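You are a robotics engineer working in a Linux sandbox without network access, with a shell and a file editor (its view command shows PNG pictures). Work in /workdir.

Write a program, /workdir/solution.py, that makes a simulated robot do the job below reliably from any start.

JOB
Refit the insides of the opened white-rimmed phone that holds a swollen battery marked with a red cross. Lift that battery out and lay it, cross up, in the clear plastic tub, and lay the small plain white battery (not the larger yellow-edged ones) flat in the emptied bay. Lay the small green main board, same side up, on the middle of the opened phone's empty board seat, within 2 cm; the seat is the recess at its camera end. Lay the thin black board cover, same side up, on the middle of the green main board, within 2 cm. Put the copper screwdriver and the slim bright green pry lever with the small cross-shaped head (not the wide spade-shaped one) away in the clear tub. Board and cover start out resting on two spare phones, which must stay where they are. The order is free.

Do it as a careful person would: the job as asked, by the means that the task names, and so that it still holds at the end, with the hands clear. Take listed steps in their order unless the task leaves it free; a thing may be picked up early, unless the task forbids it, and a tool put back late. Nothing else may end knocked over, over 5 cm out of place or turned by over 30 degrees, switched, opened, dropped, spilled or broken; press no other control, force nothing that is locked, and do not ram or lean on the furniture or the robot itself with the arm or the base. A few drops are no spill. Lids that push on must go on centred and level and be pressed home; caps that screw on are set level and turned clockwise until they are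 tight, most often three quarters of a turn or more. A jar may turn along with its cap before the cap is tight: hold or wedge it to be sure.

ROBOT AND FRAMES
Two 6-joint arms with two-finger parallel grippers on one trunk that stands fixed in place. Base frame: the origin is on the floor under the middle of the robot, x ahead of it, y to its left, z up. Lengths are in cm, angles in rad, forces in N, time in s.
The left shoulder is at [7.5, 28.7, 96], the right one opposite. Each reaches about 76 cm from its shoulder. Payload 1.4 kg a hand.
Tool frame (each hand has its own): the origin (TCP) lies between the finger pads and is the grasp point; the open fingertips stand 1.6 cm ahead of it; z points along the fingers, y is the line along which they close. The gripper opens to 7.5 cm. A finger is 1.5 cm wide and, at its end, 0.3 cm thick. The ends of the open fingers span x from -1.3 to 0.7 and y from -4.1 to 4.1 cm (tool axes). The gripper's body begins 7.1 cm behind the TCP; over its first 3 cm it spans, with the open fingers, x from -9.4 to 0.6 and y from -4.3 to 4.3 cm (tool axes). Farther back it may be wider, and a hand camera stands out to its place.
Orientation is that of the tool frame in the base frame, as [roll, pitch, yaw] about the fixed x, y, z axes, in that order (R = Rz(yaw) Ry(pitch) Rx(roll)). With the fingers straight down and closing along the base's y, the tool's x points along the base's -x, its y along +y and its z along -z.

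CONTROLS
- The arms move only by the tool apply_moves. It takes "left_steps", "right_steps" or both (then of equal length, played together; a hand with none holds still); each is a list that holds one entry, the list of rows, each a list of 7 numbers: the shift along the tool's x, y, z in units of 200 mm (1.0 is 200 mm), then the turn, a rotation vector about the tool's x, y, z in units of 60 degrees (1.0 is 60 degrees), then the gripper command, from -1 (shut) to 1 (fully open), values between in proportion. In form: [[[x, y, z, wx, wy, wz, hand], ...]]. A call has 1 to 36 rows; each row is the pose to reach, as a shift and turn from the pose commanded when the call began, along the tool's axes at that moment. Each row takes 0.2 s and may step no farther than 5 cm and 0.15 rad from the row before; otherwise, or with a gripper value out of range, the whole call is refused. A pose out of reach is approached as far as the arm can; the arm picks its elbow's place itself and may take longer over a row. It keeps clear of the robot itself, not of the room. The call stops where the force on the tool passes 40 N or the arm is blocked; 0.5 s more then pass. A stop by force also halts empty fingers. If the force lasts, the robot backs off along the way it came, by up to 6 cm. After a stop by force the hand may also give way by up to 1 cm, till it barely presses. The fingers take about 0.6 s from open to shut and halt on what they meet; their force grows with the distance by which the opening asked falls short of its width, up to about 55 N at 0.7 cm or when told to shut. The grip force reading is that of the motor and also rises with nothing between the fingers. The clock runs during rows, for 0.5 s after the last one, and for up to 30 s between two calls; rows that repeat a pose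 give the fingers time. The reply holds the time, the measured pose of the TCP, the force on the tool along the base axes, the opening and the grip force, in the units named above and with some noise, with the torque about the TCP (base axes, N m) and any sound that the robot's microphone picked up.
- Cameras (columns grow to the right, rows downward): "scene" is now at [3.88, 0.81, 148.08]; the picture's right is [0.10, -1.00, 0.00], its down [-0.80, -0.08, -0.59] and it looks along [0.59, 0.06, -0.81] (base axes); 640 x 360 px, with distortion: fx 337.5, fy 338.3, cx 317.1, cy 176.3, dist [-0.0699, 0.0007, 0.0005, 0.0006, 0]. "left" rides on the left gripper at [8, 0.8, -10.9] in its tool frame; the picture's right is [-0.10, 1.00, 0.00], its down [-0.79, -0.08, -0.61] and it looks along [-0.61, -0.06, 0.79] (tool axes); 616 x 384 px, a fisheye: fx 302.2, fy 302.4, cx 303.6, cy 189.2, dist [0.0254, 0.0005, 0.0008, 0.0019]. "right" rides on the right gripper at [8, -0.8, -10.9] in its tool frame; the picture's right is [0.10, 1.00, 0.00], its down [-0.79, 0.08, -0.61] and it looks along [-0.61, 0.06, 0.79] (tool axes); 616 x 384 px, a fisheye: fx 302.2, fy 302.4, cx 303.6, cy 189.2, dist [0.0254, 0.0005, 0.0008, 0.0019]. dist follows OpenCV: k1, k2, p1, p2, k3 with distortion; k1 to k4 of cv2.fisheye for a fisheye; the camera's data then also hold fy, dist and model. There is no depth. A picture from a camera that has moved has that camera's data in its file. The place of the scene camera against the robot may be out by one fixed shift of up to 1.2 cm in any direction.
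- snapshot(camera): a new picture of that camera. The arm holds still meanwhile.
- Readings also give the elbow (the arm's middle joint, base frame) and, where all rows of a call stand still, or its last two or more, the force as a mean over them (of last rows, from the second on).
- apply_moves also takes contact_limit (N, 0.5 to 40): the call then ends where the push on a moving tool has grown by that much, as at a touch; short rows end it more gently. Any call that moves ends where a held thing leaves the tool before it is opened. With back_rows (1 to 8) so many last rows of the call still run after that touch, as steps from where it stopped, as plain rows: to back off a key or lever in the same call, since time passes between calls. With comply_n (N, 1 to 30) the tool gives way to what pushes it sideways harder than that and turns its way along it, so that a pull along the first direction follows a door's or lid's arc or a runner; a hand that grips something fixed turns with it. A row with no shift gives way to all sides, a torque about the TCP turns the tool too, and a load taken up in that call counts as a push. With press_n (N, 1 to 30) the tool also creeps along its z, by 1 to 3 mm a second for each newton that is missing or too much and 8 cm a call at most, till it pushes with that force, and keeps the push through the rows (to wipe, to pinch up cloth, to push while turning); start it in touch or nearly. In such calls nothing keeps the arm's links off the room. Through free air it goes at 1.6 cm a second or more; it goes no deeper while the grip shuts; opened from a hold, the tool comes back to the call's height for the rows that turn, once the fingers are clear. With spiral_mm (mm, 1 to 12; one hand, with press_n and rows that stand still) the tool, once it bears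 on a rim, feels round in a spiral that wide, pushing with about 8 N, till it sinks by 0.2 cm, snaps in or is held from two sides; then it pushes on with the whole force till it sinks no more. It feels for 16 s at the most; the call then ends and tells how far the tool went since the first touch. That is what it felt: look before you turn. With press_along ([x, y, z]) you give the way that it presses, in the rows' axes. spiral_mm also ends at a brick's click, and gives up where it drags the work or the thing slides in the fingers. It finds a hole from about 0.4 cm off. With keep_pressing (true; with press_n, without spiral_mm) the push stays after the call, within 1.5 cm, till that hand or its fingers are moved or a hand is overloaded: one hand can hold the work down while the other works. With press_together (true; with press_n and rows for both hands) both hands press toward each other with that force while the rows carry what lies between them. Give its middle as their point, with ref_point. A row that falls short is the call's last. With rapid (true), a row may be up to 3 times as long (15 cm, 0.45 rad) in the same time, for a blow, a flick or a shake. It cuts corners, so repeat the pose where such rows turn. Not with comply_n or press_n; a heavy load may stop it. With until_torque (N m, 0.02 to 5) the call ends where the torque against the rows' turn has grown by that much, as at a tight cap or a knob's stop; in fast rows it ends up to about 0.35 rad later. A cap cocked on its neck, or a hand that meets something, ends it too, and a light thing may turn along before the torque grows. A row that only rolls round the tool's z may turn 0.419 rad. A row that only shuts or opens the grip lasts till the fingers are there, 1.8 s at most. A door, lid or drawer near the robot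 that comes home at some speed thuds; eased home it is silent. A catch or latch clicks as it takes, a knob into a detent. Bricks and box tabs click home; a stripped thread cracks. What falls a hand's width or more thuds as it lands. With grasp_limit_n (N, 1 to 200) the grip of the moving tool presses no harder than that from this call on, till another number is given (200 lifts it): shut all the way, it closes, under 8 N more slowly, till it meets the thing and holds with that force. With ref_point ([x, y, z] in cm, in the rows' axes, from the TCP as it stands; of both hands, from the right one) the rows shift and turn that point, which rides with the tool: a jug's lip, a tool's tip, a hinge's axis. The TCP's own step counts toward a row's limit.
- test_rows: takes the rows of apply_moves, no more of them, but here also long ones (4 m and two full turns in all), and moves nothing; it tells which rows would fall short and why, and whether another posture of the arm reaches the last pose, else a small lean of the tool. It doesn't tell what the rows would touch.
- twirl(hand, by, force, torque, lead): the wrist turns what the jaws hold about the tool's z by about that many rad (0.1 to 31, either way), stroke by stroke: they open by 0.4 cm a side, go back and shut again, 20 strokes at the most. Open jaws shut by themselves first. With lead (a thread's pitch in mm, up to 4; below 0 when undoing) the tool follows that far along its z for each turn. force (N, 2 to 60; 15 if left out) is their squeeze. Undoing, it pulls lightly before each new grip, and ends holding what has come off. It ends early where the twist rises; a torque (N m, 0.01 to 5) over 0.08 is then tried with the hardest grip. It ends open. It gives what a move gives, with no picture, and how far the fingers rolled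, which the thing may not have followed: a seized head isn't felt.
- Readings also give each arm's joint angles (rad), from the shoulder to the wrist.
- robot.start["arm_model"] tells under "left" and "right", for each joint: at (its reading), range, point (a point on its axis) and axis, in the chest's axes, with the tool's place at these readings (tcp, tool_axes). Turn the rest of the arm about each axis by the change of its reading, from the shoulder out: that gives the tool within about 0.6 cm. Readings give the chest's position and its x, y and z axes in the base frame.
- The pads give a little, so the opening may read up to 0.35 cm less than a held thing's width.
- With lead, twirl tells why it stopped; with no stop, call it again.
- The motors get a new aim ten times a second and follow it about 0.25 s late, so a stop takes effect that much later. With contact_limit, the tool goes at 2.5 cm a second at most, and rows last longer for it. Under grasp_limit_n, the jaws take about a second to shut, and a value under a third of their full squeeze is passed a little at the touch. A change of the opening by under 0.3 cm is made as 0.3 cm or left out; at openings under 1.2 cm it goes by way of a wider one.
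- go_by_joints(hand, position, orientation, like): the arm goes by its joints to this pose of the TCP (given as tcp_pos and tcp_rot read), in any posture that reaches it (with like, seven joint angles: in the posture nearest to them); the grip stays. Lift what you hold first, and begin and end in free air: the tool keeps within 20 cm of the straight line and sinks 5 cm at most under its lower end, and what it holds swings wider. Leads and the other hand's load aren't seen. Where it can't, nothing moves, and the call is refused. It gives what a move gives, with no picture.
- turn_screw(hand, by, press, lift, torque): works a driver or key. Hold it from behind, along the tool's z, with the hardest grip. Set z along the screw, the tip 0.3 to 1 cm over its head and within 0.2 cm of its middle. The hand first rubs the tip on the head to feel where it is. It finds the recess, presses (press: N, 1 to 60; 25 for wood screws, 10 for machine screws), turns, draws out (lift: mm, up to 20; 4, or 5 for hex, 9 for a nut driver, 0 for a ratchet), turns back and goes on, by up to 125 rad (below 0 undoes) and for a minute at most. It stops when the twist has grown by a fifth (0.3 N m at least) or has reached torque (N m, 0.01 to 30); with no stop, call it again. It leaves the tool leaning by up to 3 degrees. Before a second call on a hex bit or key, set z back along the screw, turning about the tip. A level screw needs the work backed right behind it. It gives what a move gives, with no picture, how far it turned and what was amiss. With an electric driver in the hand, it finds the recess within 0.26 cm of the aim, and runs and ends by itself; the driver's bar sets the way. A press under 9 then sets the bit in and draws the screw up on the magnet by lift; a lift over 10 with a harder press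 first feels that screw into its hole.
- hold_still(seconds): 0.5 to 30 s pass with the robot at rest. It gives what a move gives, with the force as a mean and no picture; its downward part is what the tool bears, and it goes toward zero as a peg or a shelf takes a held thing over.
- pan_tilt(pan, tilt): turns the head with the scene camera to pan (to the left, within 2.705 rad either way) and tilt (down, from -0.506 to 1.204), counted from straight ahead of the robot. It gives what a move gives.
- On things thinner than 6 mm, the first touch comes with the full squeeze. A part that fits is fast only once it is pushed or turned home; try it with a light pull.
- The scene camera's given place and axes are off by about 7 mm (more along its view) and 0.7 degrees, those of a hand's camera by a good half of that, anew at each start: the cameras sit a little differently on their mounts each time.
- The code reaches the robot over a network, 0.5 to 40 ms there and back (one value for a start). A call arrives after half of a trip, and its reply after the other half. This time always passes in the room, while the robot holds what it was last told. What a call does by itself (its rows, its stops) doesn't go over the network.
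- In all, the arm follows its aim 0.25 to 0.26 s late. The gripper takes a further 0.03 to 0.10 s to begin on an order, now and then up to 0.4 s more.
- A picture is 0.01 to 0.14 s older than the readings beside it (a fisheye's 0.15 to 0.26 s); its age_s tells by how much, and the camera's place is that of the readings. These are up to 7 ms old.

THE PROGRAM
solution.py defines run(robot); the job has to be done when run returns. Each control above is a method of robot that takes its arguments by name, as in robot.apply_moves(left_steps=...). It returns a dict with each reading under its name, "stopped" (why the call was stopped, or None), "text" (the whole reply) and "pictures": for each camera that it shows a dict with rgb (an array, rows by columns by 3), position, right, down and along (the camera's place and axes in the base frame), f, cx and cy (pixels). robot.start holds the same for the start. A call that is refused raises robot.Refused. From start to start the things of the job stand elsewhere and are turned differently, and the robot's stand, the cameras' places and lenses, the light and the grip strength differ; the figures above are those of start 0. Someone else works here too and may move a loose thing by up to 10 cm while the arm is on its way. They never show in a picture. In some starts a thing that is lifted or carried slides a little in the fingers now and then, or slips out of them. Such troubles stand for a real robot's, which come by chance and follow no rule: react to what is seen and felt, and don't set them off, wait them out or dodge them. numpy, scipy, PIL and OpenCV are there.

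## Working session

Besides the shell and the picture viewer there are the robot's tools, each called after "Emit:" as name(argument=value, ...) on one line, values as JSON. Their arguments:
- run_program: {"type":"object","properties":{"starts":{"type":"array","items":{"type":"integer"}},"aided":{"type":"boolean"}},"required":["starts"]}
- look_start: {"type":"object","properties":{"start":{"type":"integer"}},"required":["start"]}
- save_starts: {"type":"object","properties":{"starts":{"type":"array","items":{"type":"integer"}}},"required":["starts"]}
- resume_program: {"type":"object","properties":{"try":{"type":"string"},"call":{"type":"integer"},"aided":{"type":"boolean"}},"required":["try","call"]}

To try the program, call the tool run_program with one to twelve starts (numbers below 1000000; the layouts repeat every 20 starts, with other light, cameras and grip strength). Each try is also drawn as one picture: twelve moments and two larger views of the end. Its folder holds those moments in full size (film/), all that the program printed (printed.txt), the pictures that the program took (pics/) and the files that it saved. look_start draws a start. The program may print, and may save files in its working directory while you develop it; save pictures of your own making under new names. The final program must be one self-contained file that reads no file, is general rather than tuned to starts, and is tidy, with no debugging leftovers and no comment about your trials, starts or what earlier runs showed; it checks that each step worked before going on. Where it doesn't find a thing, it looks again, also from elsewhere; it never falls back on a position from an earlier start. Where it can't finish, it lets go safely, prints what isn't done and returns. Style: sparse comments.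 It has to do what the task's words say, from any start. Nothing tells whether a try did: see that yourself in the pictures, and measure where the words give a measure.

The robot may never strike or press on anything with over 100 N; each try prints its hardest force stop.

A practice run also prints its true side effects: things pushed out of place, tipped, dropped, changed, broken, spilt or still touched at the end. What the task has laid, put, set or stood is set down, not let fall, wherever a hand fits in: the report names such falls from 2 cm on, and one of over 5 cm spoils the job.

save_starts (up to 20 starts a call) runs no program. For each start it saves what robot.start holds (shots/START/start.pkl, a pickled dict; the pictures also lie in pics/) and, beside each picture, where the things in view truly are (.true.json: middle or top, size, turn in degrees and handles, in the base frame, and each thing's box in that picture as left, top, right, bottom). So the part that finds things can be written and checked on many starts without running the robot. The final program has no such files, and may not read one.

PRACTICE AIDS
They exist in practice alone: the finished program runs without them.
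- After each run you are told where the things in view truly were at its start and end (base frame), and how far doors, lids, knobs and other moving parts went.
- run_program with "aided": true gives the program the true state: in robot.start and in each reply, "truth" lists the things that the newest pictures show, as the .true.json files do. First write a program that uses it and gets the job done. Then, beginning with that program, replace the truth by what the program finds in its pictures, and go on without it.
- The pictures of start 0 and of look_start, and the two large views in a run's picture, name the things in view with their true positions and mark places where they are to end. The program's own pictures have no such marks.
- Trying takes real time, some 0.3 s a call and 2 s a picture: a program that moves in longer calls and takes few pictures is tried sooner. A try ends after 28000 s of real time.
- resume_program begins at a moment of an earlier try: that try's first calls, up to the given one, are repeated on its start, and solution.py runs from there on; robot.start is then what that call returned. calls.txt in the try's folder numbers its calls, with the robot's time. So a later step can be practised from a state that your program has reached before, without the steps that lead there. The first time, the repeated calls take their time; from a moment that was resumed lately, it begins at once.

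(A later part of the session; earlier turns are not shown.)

```bash
cd /workdir/dev; ls; cat build.sh; wc -l src/*; cat exp7.py; cat wrap.py
```

```text
b1.py
b2.py
b3.py
b4.py
b5.py
ba0.py
ba1.py
build.sh
cam0.py
e1.py
ed.py
ev.py
evshow.py
exp1.py
exp2.py
exp3.py
exp4.py
exp5.py
exp6.py
exp7.py
exp_base.py
f43.py
f69.py
fing.pkl
fing.py
fl.py
fr.py
fr2.py
fr3.py
fr4.py
kin.py
lag.py
lg.sh
lib.py
mv.py
o0
o1
pics.py
pl.py
pr.py
replay.py
rt.py
s1.py
sc.py
show.py
src
ss.py
t.py
t2.py
t3.py
t4.py
tab.py
tb.py
tr.py
v8.pkl
wb.py
wrap.py
cd /workdir/dev
if [ "$1" = final ]; then cat src/*.py | grep -v '^ *trace\(_[a-z]*\)\?(' > ../solution.py; else cat src/*.py $2 wrap.py > ../solution.py; fi
python -c "compile(open('/workdir/solution.py').read(),'s','exec')"; wc ../solution.py
  129 src/10_geometry.py
  189 src/20_view.py
  383 src/30_shapes.py
  268 src/40_arm.py
  256 src/50_bench.py
  485 src/60_job.py
 1710 total


def _true(n):
    for _, _, r in SPY.log[::-1]:
        t = r.get('truth') or []
        for x in (t if isinstance(t, list) else t['things']):
            if x['name'] == TRUE.get(n, n) and 'centre' in x: return x
def _exp(self):
    b = self.bench; b.survey()
    rng = np.random.default_rng(int(abs(self.robot.start['left_tcp_pos'][0]) * 100))
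    def staged(arm, name, goal):
        del self.ferry
        send = arm.send; want = rng.uniform(-2.5, 0.8) if name.startswith('swol') else -rng.uniform(1.5, 9); end = (goal @ arm.load).p
        def cut(commands, **kw):
            del arm.send
            d = [(arm.true_pose(q) @ arm.load).p for q in commands]
            d = [self.over('tub', p) if name.startswith('swol') else -norm((p - end)[:2]) for p in d]
            n = next((i for i, x in enumerate(d) if x > want), len(d) - 1)
            t = (want - d[n - 1]) / (d[n] - d[n - 1]) if n and d[n] > want else 1
            send(commands[:n] + [commands[n - 1] + t * (commands[n] - commands[n - 1])])
            arm.set_fingers(arm.gap + 0.8); arm.load = None; arm.rise(1.5); arm.set_fingers(0)
            raise Failed('staged drop at %.1f' % want)
        arm.send = cut; self.ferry(arm, name, goal)
    def rel(name):
        t, u = _true(name), _true('tub' if name.startswith('swol') else 'phone'); f = lying(*u['centre'][:2], 76, np.radians(u['yaw'] + 90 * (name[:4] != 'swol')))
        return f.inverse()(t['centre']), np.array(t['foot_top_z']) - 76
    find = b.find
    def told(name):
        try: return find(name)
        finally: trace('FOUND', name, (self.poses['tub' if name.startswith('swol') else 'phone'].inverse() @ self.poses[name]).p, np.degrees(self.poses[name].tilt), b.on_rim(name, self.poses[name]), 'true', *rel(name))
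    b.find = told
    for name in PLATES:
        self.ferry = staged; trace('=====', name)
        self.transfer(name, []); self.__dict__.pop('ferry', None)
        trace('END', name, name in self.finished, *rel(name))
Job.run = _exp


# ================================================================ dev wrapper
import pickle, sys, time, traceback
np.set_printoptions(precision=2, suppress=True, linewidth=200)
DEG = np.array([1, 1, 1, 57.3, 57.3, 57.3])
NOTES = []
class Spy:
    def __init__(s, robot):
        s.robot = robot; s.start = robot.start; s.Refused = robot.Refused; s.log = [('start', {}, robot.start)]
    def __getattr__(s, name):
        def call(**kw):
            r = getattr(s.robot, name)(**kw); s.log.append((name, kw, r))
            extra = {k: v for k, v in r.items() if k not in s.start and 'mean' not in k and 'allow' not in k and k != 'taken' and 'stop' not in k}
            if extra or r.get('stopped'): trace('!!', name, str(r.get('stopped'))[:70], extra)
            return r
        return call
def trace(*a):
    print('[%d]' % (len(SPY.log) - 1), *[round(float(x), 2) if isinstance(x, (float, np.floating)) else x for x in a], file=OUT)
def pack(f): return None if f is None else (f.p, f.R)
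def trace_view(bench, arm, view, guess):
    idx = next(i for i in range(len(SPY.log) - 1, 0, -1) if SPY.log[i][0] == 'snapshot' and np.array_equal(list(SPY.log[i][2]['pictures'].values())[0]['rgb'][:20], view.rgb[:20]))
    NOTES.append(('view', idx, arm.side, pack(view.pose), pack(arm.mount), view.gap, view.q, {k: pack(v) for k, v in bench.poses.items()}, pack(arm.load), pack(guess), pack(bench.cloth.view.pose), view.alike))
    trace('    view', idx, arm.side[0], view.alike, guess.step_to(view.pose) * DEG)
TRUE = {'phone': 'opened phone', 'tub': 'parts tub', 'white battery': 'spare battery'}
def trace_sighting(bench, name, s, tag):
    t = SPY.log[-1][2].get('truth') or []
    t = [x for x in (t if isinstance(t, list) else t['things']) if x['name'] == TRUE.get(name, name) and 'centre' in x]
    NOTES.append(('sight', len(SPY.log) - 1, name, pack(s.pose), s.score, tag))
    trace('    see', name, tag, 'score', s.score, 'seen', s.seen, s.pose.p, 'yaw', np.degrees(s.pose.yaw), 'tilt', np.degrees(s.pose.tilt), *(['true', t[0]['centre'], t[0].get('foot_top_z')] if t else []))
_run = run
def run(robot):
    global SPY, OUT
    SPY = Spy(robot); OUT = open('out.txt', 'w', buffering=1); t = time.process_time()
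    try: _run(SPY)
    finally:
        trace('cpu', time.process_time() - t); pickle.dump(SPY.log, open('log.pkl', 'wb')); pickle.dump(NOTES, open('notes.pkl', 'wb'))
```

```bash
cd /workdir/dev; cat src/60_job.py
```

```text
# ---------------------------------------------------------------- the job

ENDS, SIDES = (0.0, np.pi), (np.pi / 2, -np.pi / 2)
# turns: of the hand against the thing; along: where it is pinched; spare: extra opening; force: of the grip.
Grip = namedtuple("Grip", "turns along spare force")
GRIPS = {
    "swollen battery": Grip(ENDS, 0.0, 0.8, 12),
    "screwdriver": Grip(ENDS, -0.5, 1.5, 15),
    "pry lever": Grip(ENDS, 0.3, 1.5, 12),
    "white battery": Grip(ENDS, 0.0, 0.8, 12),
    "main board": Grip(ENDS + SIDES, 0.0, 0.9, 8),
    "board cover": Grip(ENDS + SIDES, 0.0, 0.6, 8),
}
AFTER = {"white battery": "swollen battery", "board cover": "main board"}
LEANS = np.radians([0, 6, 12, 18, 24, 29, 34, 38, 42, 46, -7, -14, -21])
# A pose at which a thing may end, in the frame of another thing or of the table (None).
Goal = namedtuple("Goal", "cost anchor pose")


@dataclass
class Plan:
    cost: float
    arm: Arm
    grasp: Frame
    width: float
    source: Frame
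    sidestep: np.ndarray
    goal: Goal

    @property
    def held(self):
        return -0.4 < self.arm.gap - self.width < 0.08


def pinch(point, turn, lean):
    """The hand's pose that has the lowest part of its fingertips at this point."""
    hand = pointing((0, 0, 0), turn, lean)
    corners = hand([TIP, TIP * (-1, 1, 1)])
    share = np.clip(0.5 + 4 * lean, 0, 1)
    return hand.shifted(point - np.r_[(share * corners[0] + (1 - share) * corners[1])[:2], corners[:, 2].min()])


class Job:
    def __init__(self, robot):
        self.robot, self.bench = robot, Bench(robot)
        self.poses, self.finished, self.over = self.bench.poses, self.bench.carriers, self.bench.over
        self.misses = defaultdict(list)

    def resolve(self, goal):
        return self.poses[goal.anchor] @ goal.pose if goal.anchor else goal.pose

    def goals(self, name):
        if name == "white battery":
            return [Goal(0, "phone", BAY)]
        if name == "main board":
            return [Goal(1.5 * (turn in ENDS), "phone", SEAT @ lying(0, 0, 0, turn)) for turn in SIDES + ENDS]
        if name == "board cover":
            return [Goal(0, "phone", SEAT @ lying(0, 0, 0.2, turn)) for turn in ENDS]
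        if name == "swollen battery":
            return [Goal(2 * abs(y) + 0.2 * abs(x), "tub", lying(x, y, TUB_FILL, turn))
                    for x, y, turn in product((0, -2.5, 2.5), (0, -1.2, 1.2), ENDS + SIDES)]
        stowed = [self.poses["tub"].inverse()(self.poses[other].p)[1] for other in TOOLS if other in self.finished]
        goals = []
        for y, turn, roll in product((-3.9, 3.9, -3.3, 3.3), ENDS, (0, -0.15, 0.15, -0.3, 0.3, -0.5, 0.5)):
            taken = any(abs(y - other) < 1.2 for other in stowed)
            pose = lying(0, y, TUB_FILL + 0.15 + 0.3 * taken, turn) @ Frame(R=rotation((roll, 0, 0)))
            goals.append(Goal(2 * (3.9 - abs(y)) + 6 * roll ** 2 + taken, "tub", pose))
        return goals

    def seating(self, view):
        """How clear a picture is, and whether it has the white battery's corners where a seated one's are."""
        shape, to_bay = SHAPES["white battery"], (self.bench.spot(view, "phone", trust=0.7) @ BAY).inverse()
        found = Sighting(view, shape, self.bench.spot(view, "white battery", 0.7, tracking=True), Sighting.LOOSE)
        pose, eye = to_bay @ found.pose, to_bay(view.pose.p)
        rays, corners = shape.solid(pose)[1::2] - eye, shape.solid(Frame())[1::2]
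        apparent = eye + rays * ((corners - eye) / rays)[:, 2:]
        trace("   off", found.score, pose.p, np.degrees(pose.yaw), np.degrees(pose.tilt), (apparent - corners)[:, 0], (apparent - corners)[:, 1])
        return found.score, abs(apparent - corners).max() < BAY_PLAY + (0.06 if pose.tilt < 0.022 else -0.04)

    def seated(self):
        """Whether the white battery lies flat in the bay; glare or a no calls for a look from elsewhere."""
        place = self.poses["white battery"].p
        if self.over("phone", place) < 2:
            return False
        verdicts = [self.seating(self.bench.seen_in["white battery"])]
        for yaw in (0.8, 0.0):
            clarity, flat = max(verdicts)
            if clarity < 0.75 or not (flat or len(verdicts) > 1):
                verdicts.append(self.seating(self.bench.inspect(place, yaw, height=4)))
        return max(verdicts)[1]

    def in_place(self, name, within):
        pose = self.poses[name]
        if name == "white battery":
            return self.seated()
        if name in ("main board", "board cover"):
            below = self.poses["main board"] if name == "board cover" else self.poses["phone"] @ SEAT
            trace("   off", pose.p - below.p)
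            return norm((pose.p - below.p)[:2]) < within
        inside = self.over("tub", SHAPES[name].solid(pose)).min() > 0.1 and self.over("tub", pose.p) > TUB_FLARE
        return inside and pose.tilt < 0.25 * within and not self.bench.on_rim(name, pose)

    # ---- planning

    def footing_cost(self, name, hand, width):
        """Whether a finger would meet the edge of a phone as it closes, or land on a phone beside the thing."""
        phones = [(spare, SHAPES["spare phone"].size) for spare in self.bench.spares]
        cost = 0.0
        for (phone, size), sign in product(phones + [(self.poses["phone"], SHAPES["phone"].size)], (-1, 1)):
            tips = hand([[(x, sign * gap / 2, 1.6) for x in (0, 0.6)] for gap in (width, width + GRIPS[name].spare)])
            shut, wide = depth_inside(tips, phone, size).max(1)
            cost += 2 * ramp(shut, -0.4, -0.1) * ramp(wide, 0.35, 0.1)
            if depth_inside(hand.p, phone, size) < 0:
                cost += 3 * ramp(wide, -0.5, -0.2) * ramp(TABLE + size[2] - tips[..., 2].min(), 0.1, 0.3)
        return cost

    def overlap(self, arm, hand, gap):
        """How far the tub's wall would reach into the gripper as it comes down to this pose."""
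        wall = (hand.inverse() @ self.poses["tub"])(TUB_WALL)
        x, y, back = wall[:, 0], wall[:, 1], TIP[2] - wall[:, 2]
        fingers = np.min([back, TIP[0] - x, x + 0.7 + 0.9 * back, gap / 2 + 0.1 + 0.3 * back - abs(y)], axis=0)
        return max(fingers.max(), 3.5 - norm(wall - arm.mount.p).min())

    def workable(self, arm, hand, gap, room=0.13):
        return self.overlap(arm, hand, gap) < -0.5 and arm.reaches(hand, room)

    def sidestep(self, name, arm, pose, grasp, width):
        """The level step away from the tub that lets the open hand and the thing pass its rim, or None.

        Coming in from there may edge the tub aside a little, which a thing that rests on the tub does not allow.
        """
        hand, gap = pose @ grasp, width + GRIPS[name].spare
        if self.bench.on_rim(name, pose) or self.over("tub", pose.p) > TUB_FLARE:
            return np.zeros(3) if self.overlap(arm, hand, gap) < 0.45 else None
        away = self.over("tub", pose.p - np.eye(3)) - self.over("tub", pose.p + np.eye(3))
        for step in np.outer(np.arange(0, 4.1, 0.5), away / norm(away)):
            if self.overlap(arm, hand.shifted(step), gap) < -0.5:
                if self.over("tub", pose(SHAPES[name].points) + step).max() < -1:
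                    return step
        return None

    def grasps(self, name, pose):
        """The ways to pinch a thing, as cost, hand and width; a fallen thing may need more of them."""
        grip, size = GRIPS[name], SHAPES[name].size
        turns, shifts = grip.turns, (0, -1, 1) if name == "main board" else (0,)
        if name in self.bench.dropped:
            turns, shifts = (ENDS, (0, -1.5, 1.5)) if name in TOOLS else (ENDS + SIDES, (0, -1, 1))
        for turn, lean, shift in product(turns, LEANS, shifts):
            width = {"pry lever": 0.7}.get(name, size[int(turn in ENDS)])
            grasp = pinch((grip.along + shift * np.cos(turn), shift * np.sin(turn), 0), turn, lean)
            hand = pose @ grasp
            slant, bank = -np.arcsin(hand.R[2, :2])
            if LEANS.min() - 0.1 < slant < LEANS.max() + 0.1 and abs(bank) < 0.6:
                cost = sum((4 if angle > 0 else 10) * angle ** 2 for angle in (lean, slant)) + 12 * bank ** 2
                cost += 0.4 * abs(shift) + 2 * (turn not in grip.turns) + self.footing_cost(name, hand, width)
                for missed in self.misses[name] if pose is self.poses[name] else ():
                    cost += abs(missed.R[:, 1] @ hand.R[:, 1]) + 0.7 * ramp(norm(missed.step_to(hand)[3:]), 0.6, 0)
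                yield cost, grasp, width

    def plan(self, name, pose, goals, limit=np.inf):
        """The cheapest way to take a thing from this pose to one of the goals, or None."""
        options = []
        for (cost, grasp, width), arm in product(self.grasps(name, pose), self.bench.arms):
            step = self.sidestep(name, arm, pose, grasp, width) if cost < limit else None
            if step is not None:
                cost += 1.2 * norm(step) + 0.01 * norm(pose.p - arm.chain.points[0]) + 0.1 * arm.parked
                options += [Plan(cost + goal.cost, arm, grasp, width, pose, step, goal) for goal in goals]
        can_pick = {}
        for plan in sorted(options, key=lambda plan: plan.cost):
            if plan.cost > limit:
                break
            if (plan.arm, plan.grasp) not in can_pick:
                can_pick[plan.arm, plan.grasp] = plan.arm.reaches(pose @ plan.grasp, 0.13)
            if can_pick[plan.arm, plan.grasp]:
                if self.workable(plan.arm, self.resolve(plan.goal) @ plan.grasp, plan.width):
                    return plan
        return None

    def stopovers(self, name):
        """For each place near the phone with room for a thing and the fingers, the poses it could lie in there."""
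        phone = self.poses["phone"]
        if name == "swollen battery" and name in self.bench.dropped and "white battery" not in self.finished:
            yield [phone @ BAY @ Frame(UP * 2.9 * abs(tilt), rotation((tilt, 0, 0))) for tilt in (0, -0.25, 0.25)]
        others = [(pose, SHAPES[other].size) for other, pose in self.poses.items() if other != name]
        others += [(pose, SHAPES["spare phone"].size) for pose in self.bench.spares]
        middle = self.bench.cloth.middle
        places = plane_grid(middle[:2] - (7, 32), middle[:2] + (12, 32), 1.0, TABLE).reshape(-1, 3)
        room = np.min([-depth_inside(places, *other) for other in others], axis=0)
        places, kept = places[room > 5.6], []
        for place in places[np.argsort(norm(places - phone.p))]:
            if len(kept) < 4 and all(norm(place - other) > 9 for other in kept):
                kept.append(place)
                yield [lying(*place, phone.yaw + turn) for turn in np.arange(8) * np.pi / 4]

    def route(self, name):
        """A direct plan, or else one that first lays the thing where it can be gripped anew."""
        pose, goals = self.poses[name], self.goals(name)
        best = self.plan(name, pose, goals)
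        for stops in self.stopovers(name) if best is None or best.cost > 5 else ():
            for stop in stops:
                onward = self.plan(name, stop, goals, min(best.cost - 3.5, 4.5) if best else 7)
                first = onward and self.plan(name, pose, [Goal(onward.cost + 3, None, stop)], best.cost if best else 25)
                best = first or best
            if best and not best.goal.anchor:
                break
        if best is None:
            raise Unreachable(name)
        trace("  plan", name, best.arm.side, best.cost, "lean", np.degrees(np.arcsin(-best.grasp.R[2, 0])), "width", best.width, best.goal.anchor, best.goal.pose.p, best.goal.pose.yaw)
        return best

    # ---- handling

    @staticmethod
    def hover(arm, goal, aim, height, within):
        """Brings the hand to a height over the goal, which aim() finds anew in a fresh picture."""
        for k in range(6):
            target = arm.eased(goal.shifted(UP * height))
            arm.settle(target, within)
            stuck = k > 0 and not arm.is_at(target, within + np.minimum(ROUGH, 0.15))
            goal = aim()
            trace("   hover", miss(arm.pose, goal.shifted(UP * height)) * DEG, "STUCK" * stuck)
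            if stuck or arm.is_at(arm.eased(goal.shifted(UP * height)), (1.3 + 0.3 * k) * within):
                break
        return goal

    def touch_down(self, arm, goal, aim, height, within, beyond, push=0.6):
        for k in range(4):
            arm.lower(self.hover(arm, goal, aim, height, within), beyond, push)
            goal = aim()
            trace("   touch", miss(arm.pose, goal) * DEG, "tip", arm.pose(TIP))
            if arm.is_at(goal, (1.8 + 0.3 * k) * within + (0, 0, np.inf, np.inf, np.inf, 0)):
                break
        return goal

    def approach(self, name):
        """Brings a hand over a thing and gives a plan that fits what it sees from there."""
        bench, plan = self.bench, self.route(name)
        for _ in range(4):
            arm, expected = plan.arm, self.poses[name]
            arm.opening = FULL_GAP
            bench.travel(arm, (expected @ plan.grasp).shifted(UP * 5 + plan.sidestep))
            pose = bench.spot(bench.look(arm), name, trust=0.75 if name in bench.seen_in else 1)
            change = expected.step_to(pose)
            if norm(change[:3]) < 2 and norm(change[3:]) < 0.15 and arm.reaches(pose @ plan.grasp, 0.06):
                plan.sidestep = self.sidestep(name, arm, pose, plan.grasp, plan.width)
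                if plan.sidestep is not None:
                    return plan
            plan = self.route(name)
        raise Failed(f"the {name} does not stay in sight")

    def pick(self, name):
        """Grips a thing and gives the plan for it."""
        bench, grip, plan = self.bench, GRIPS[name], self.approach(name)
        arm, pose = plan.arm, self.poses[name]

        def aim():
            found = bench.spot(bench.look(arm), name, trust=0.5, tracking=True)
            if norm(found.p - pose.p) > 2:
                raise Failed(f"the {name} has moved")
            return found @ plan.grasp

        # Little of a battery stands out of the bay, so the fingertips have to bear firmly on the ledges.
        in_bay, on_rim = "battery" in name and self.over("phone", pose.p) > 2.5, bench.on_rim(name, pose)
        goal, height, within = pose @ plan.grasp, SHAPES[name].size[2] + 0.8, ASTRIDE if name in TOOLS else CENTRED
        self.misses[name].append(goal)
        arm.opening = min(plan.width + grip.spare, FULL_GAP)
        if self.over("tub", pose.p) > -8:
            arm.set_fingers(arm.opening)
            steps = [plan.sidestep]
            if plan.sidestep.any() and self.overlap(arm, goal, arm.opening) > -0.1:
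                # The soft arm has to aim beyond the thing to edge the tub aside.
                steps.append(-1.3 * plan.sidestep / norm(plan.sidestep))
            arm.go(*[arm.eased(goal.shifted(UP * height + step)) for step in steps], pace=0.8, rest=2)
        if on_rim:
            goal = self.hover(arm, goal, aim, height, within)
            depths = [d for d in (0.6, 0.3) if self.overlap(arm, goal.shifted(-UP * d), plan.width) < 0]
            arm.settle(goal.shifted(-UP * max(depths, default=0.3 if name in PLATES else -0.1)), np.minimum(within, 0.15))
        else:
            goal = self.touch_down(arm, goal, aim, height, within, 0.5, 0.6 + 0.9 * in_bay)
            if miss(arm.pose, goal)[2] > 0.6:
                arm.settle(goal.shifted(-0.25 * UP), np.minimum(within, 0.15))
        arm.grip(grip.force)
        trace("   gripped", arm.gap)
        for _ in range(3):
            # Too wide a gap means that a finger has met a rim.
            if arm.gap > plan.width and not plan.held:
                arm.release(0.4)
                arm.rise(0.2, pace=0.2, rest=2)
                arm.grip(grip.force)
                trace("   gripped again", arm.gap, arm.pose(TIP))
        if not plan.held:
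            raise Failed(f"the fingers missed the {name}")
        self.misses[name].clear()
        bench.dropped.discard(name)
        # What the fingertips stand on tells the thing's height better than a picture does.
        pose = self.poses[name]
        felt = tip_height(arm.pose) - 0.2 * in_bay - pose.p[2]
        if not on_rim and (abs(felt) < 0.35 or name in TOOLS):
            pose = pose.shifted(UP * felt)
        arm.load = arm.pose.inverse() @ pose
        return plan

    def look_loaded(self, name, plan):
        """Takes a picture, notes how the thing sits in the fingers and gives the rest of the view."""
        arm, shape = plan.arm, SHAPES[name]
        self.poses[name] = arm.pose @ arm.load
        if not plan.held:
            raise Failed(f"the {name} has slipped out")
        view = self.bench.look(arm)
        self.poses[name] = arm.pose @ arm.load
        found = Sighting(view, shape, self.poses[name])
        tilt = 0.08 if name in PLATES else 1e-3
        slid = self.bench.near(view, name, self.poses[name], (1, 1, 0.15, tilt, tilt, 0.1), reach=1.0)
        trace("    flat/slid", found.score, slid.score, found.pose.step_to(slid.pose) * DEG)
        if slid.score > 1.35 * found.score:
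            found = slid
        trace_sighting(self.bench, name, found, "held")
        if found.score > 0.6 * Bench.SURE[name]:
            self.poses[name], arm.load = found.pose, arm.pose.inverse() @ found.pose
        return view.without([shape.solid(self.poses[name], 0.1)], 1)

    def ferry(self, arm, name, goal):
        """Carries a thing to above its goal, as low as can be and round the tub if it doesn't go there."""
        start, end = arm.pose(TIP), goal(TIP)
        aside = np.cross(end - start, UP) / (norm(end - start) + 1e-6)
        for shift in (0, 3, -3, 6, -6, 9, -9):
            via = (start + end) / 2 + shift * aside
            if self.over("tub", np.linspace([start, via], [via, end], 12)).max() < -norm(SHAPES[name].size) / 2 - 0.8:
                height = 2.6
                break
        else:
            shift, height = 0, SHAPES["tub"].size[2] + 0.7
        hang = max(hand(TIP)[2] - min(SHAPES[name].solid(hand @ arm.load)[:, 2].min(), tip_height(hand))
                   for hand in (arm.pose, goal))
        height += TABLE + hang
        self.bench.travel(arm, goal.shifted(UP * (height - end[2])), height, 2.5, shift * aside)

    def place(self, name, plan):
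        arm, bench, anchor = plan.arm, self.bench, plan.goal.anchor

        def hand_for(goal):
            return self.resolve(goal) @ arm.load.inverse()

        def aim(tracking=True):
            view = self.look_loaded(name, plan)
            if anchor:
                bench.spot(view, anchor, 0.5 if tracking else 0.7, tracking)
            return arm.eased(hand_for(plan.goal))

        self.look_loaded(name, plan)
        goal = hand_for(plan.goal)
        others = sorted(self.goals(name) if anchor else [], key=lambda other: other.cost)
        for _ in range(4):
            self.ferry(arm, name, goal)
            aim(tracking=False)
            if not self.workable(arm, hand_for(plan.goal), plan.width, 0.05):
                plan.goal = next((g for g in others if self.workable(arm, hand_for(g), plan.width)), plan.goal)
            goal = arm.eased(hand_for(plan.goal))
            if norm(miss(arm.pose, goal) * (1, 1, 0, 0, 0, 5)) < 1.2:
                break
        if self.over("phone", goal(TIP)) > 0:
            # The fingers have no room in the phone's recesses, so they stop at its rim.
            goal = self.hover(arm, goal, aim, 1.3, ROUGH)
            height = max(TABLE + SHAPES["phone"].size[2] + 0.15 - tip_height(goal), 0.1)
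            self.hover(arm, goal, aim, height, FINE if "battery" in name else FINE * (1.6, 2, 1.2, 1.5, 1.5, 1.5))
        elif anchor and name in TOOLS:
            # Bearing down beside the middle would tip what lies in the tub.
            height = max(self.resolve(plan.goal).p[2] - tip_height(goal), 0)
            self.hover(arm, self.hover(arm, goal, aim, height + 1.3, ROUGH), aim, height, np.minimum(ROUGH, 0.2))
        else:
            self.touch_down(arm, goal, aim, 1.3, ROUGH, 1.4)
        self.poses[name] = bench.resting(name, arm.pose @ arm.load)
        arm.release(0.5)
        arm.rise(1.0, pace=0.5)
        arm.rise(3.5, rest=2)
        arm.release(FULL_GAP)
        view = bench.look(arm)
        if anchor:
            bench.spot(view, anchor, trust=0.5, tracking=True)
        # A tool may roll out of sight inside the tub.
        with suppress(Lost if anchor and name in TOOLS else ()):
            bench.spot(view, name, trust=0.7, tracking=True)

    def let_go(self):
        """Sets down whatever a hand still holds and lifts the hands clear."""
        for arm in self.bench.arms:
            if arm.parked:
                continue
            with suppress(Failed, self.robot.Refused):
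                if arm.load and arm.gap > 0.3:
                    arm.lower(arm.pose, 8)
            with suppress(Failed, self.robot.Refused):
                if arm.opening == 0:
                    arm.release(0.8)
                arm.rise(max(TABLE + 7 - arm.pose(TIP)[2], 0.5))
            if arm.adrift:
                arm.park()

    def carry(self, name):
        plan = self.pick(name)
        arm = plan.arm
        try:
            arm.rise(0.6, pace=0.15)
            arm.go(arm.eased(arm.pose.shifted(UP * 1.2 + plan.sidestep)), pace=1.0)
            trace("   lifted", arm.gap)
            self.place(name, plan)
        except Lost:
            if arm.load:
                self.place(name, replace(plan, goal=Goal(0, None, plan.source)))
            raise
        finally:
            if arm.opening == 0:
                self.poses[name] = self.bench.resting(name, arm.pose @ plan.grasp.inverse())
                self.bench.dropped.add(name)

    def transfer(self, name, lost):
        """Works on a thing until it is seen in its place; lost lists what has to be looked for first."""
        unreachable = 0
        for attempt in range(10):
            try:
                if not lost:
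                    self.carry(name)
                while lost:
                    self.bench.find(lost[0])
                    del lost[0]
                if self.in_place(name, 1.5 if attempt > 2 or unreachable else 0.8):
                    self.finished[name] = self.goals(name)[0].anchor
                    return
            except (Failed, self.robot.Refused) as trouble:
                print(f"{name}: {trouble}")
                trace("TROUBLE", name, trouble)
                self.let_go()
                unreachable += isinstance(trouble, Unreachable)
                if lost or unreachable > 1:
                    return
                lost = list(dict.fromkeys([getattr(trouble, "thing", name), name]))

    def review(self):
        """Looks at the phone and the tub once more and gives the things that have left their places."""
        gone = []
        for anchor in set(self.finished.values()):
            view = self.bench.inspect(self.poses[anchor].p, height=7)
            try:
                self.bench.spot(view, anchor, trust=0.7)
            except Lost:
                self.bench.find(anchor)
            for name in PLATES + TOOLS:
                covered = name == "main board" and "board cover" in self.finished
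                if self.finished.get(name) == anchor and not covered:
                    before = self.poses[name]
                    try:
                        shift = self.bench.spot(self.bench.seen_in[anchor], name, 0.5, tracking=True).p - before.p
                        gone += [name] * bool(norm(shift[:2]) > 1 and not self.in_place(name, 1.5))
                    except Lost:
                        gone += [name] * (name in PLATES)
        trace("review", gone)
        return gone

    def run(self):
        self.bench.survey()
        gone = []
        for _ in range(2):
            for name in GRIPS:
                if name not in self.finished and (name not in AFTER or AFTER[name] in self.finished):
                    trace("=====", name)
                    self.transfer(name, [name] * (name in gone))
            gone = self.review()
            for name in gone:
                del self.finished[name]
            if not gone:
                break


def run(robot):
    job = Job(robot)
    try:
        job.run()
    except (Failed, robot.Refused) as trouble:
        print("Stopped:", trouble)
        job.let_go()
    for arm in job.bench.arms:
        with suppress(Failed, robot.Refused):
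            arm.park()
    left = [name for name in GRIPS if name not in job.finished]
    print("Not done: " + ", ".join(left) if left else "All six things are in place.")
```

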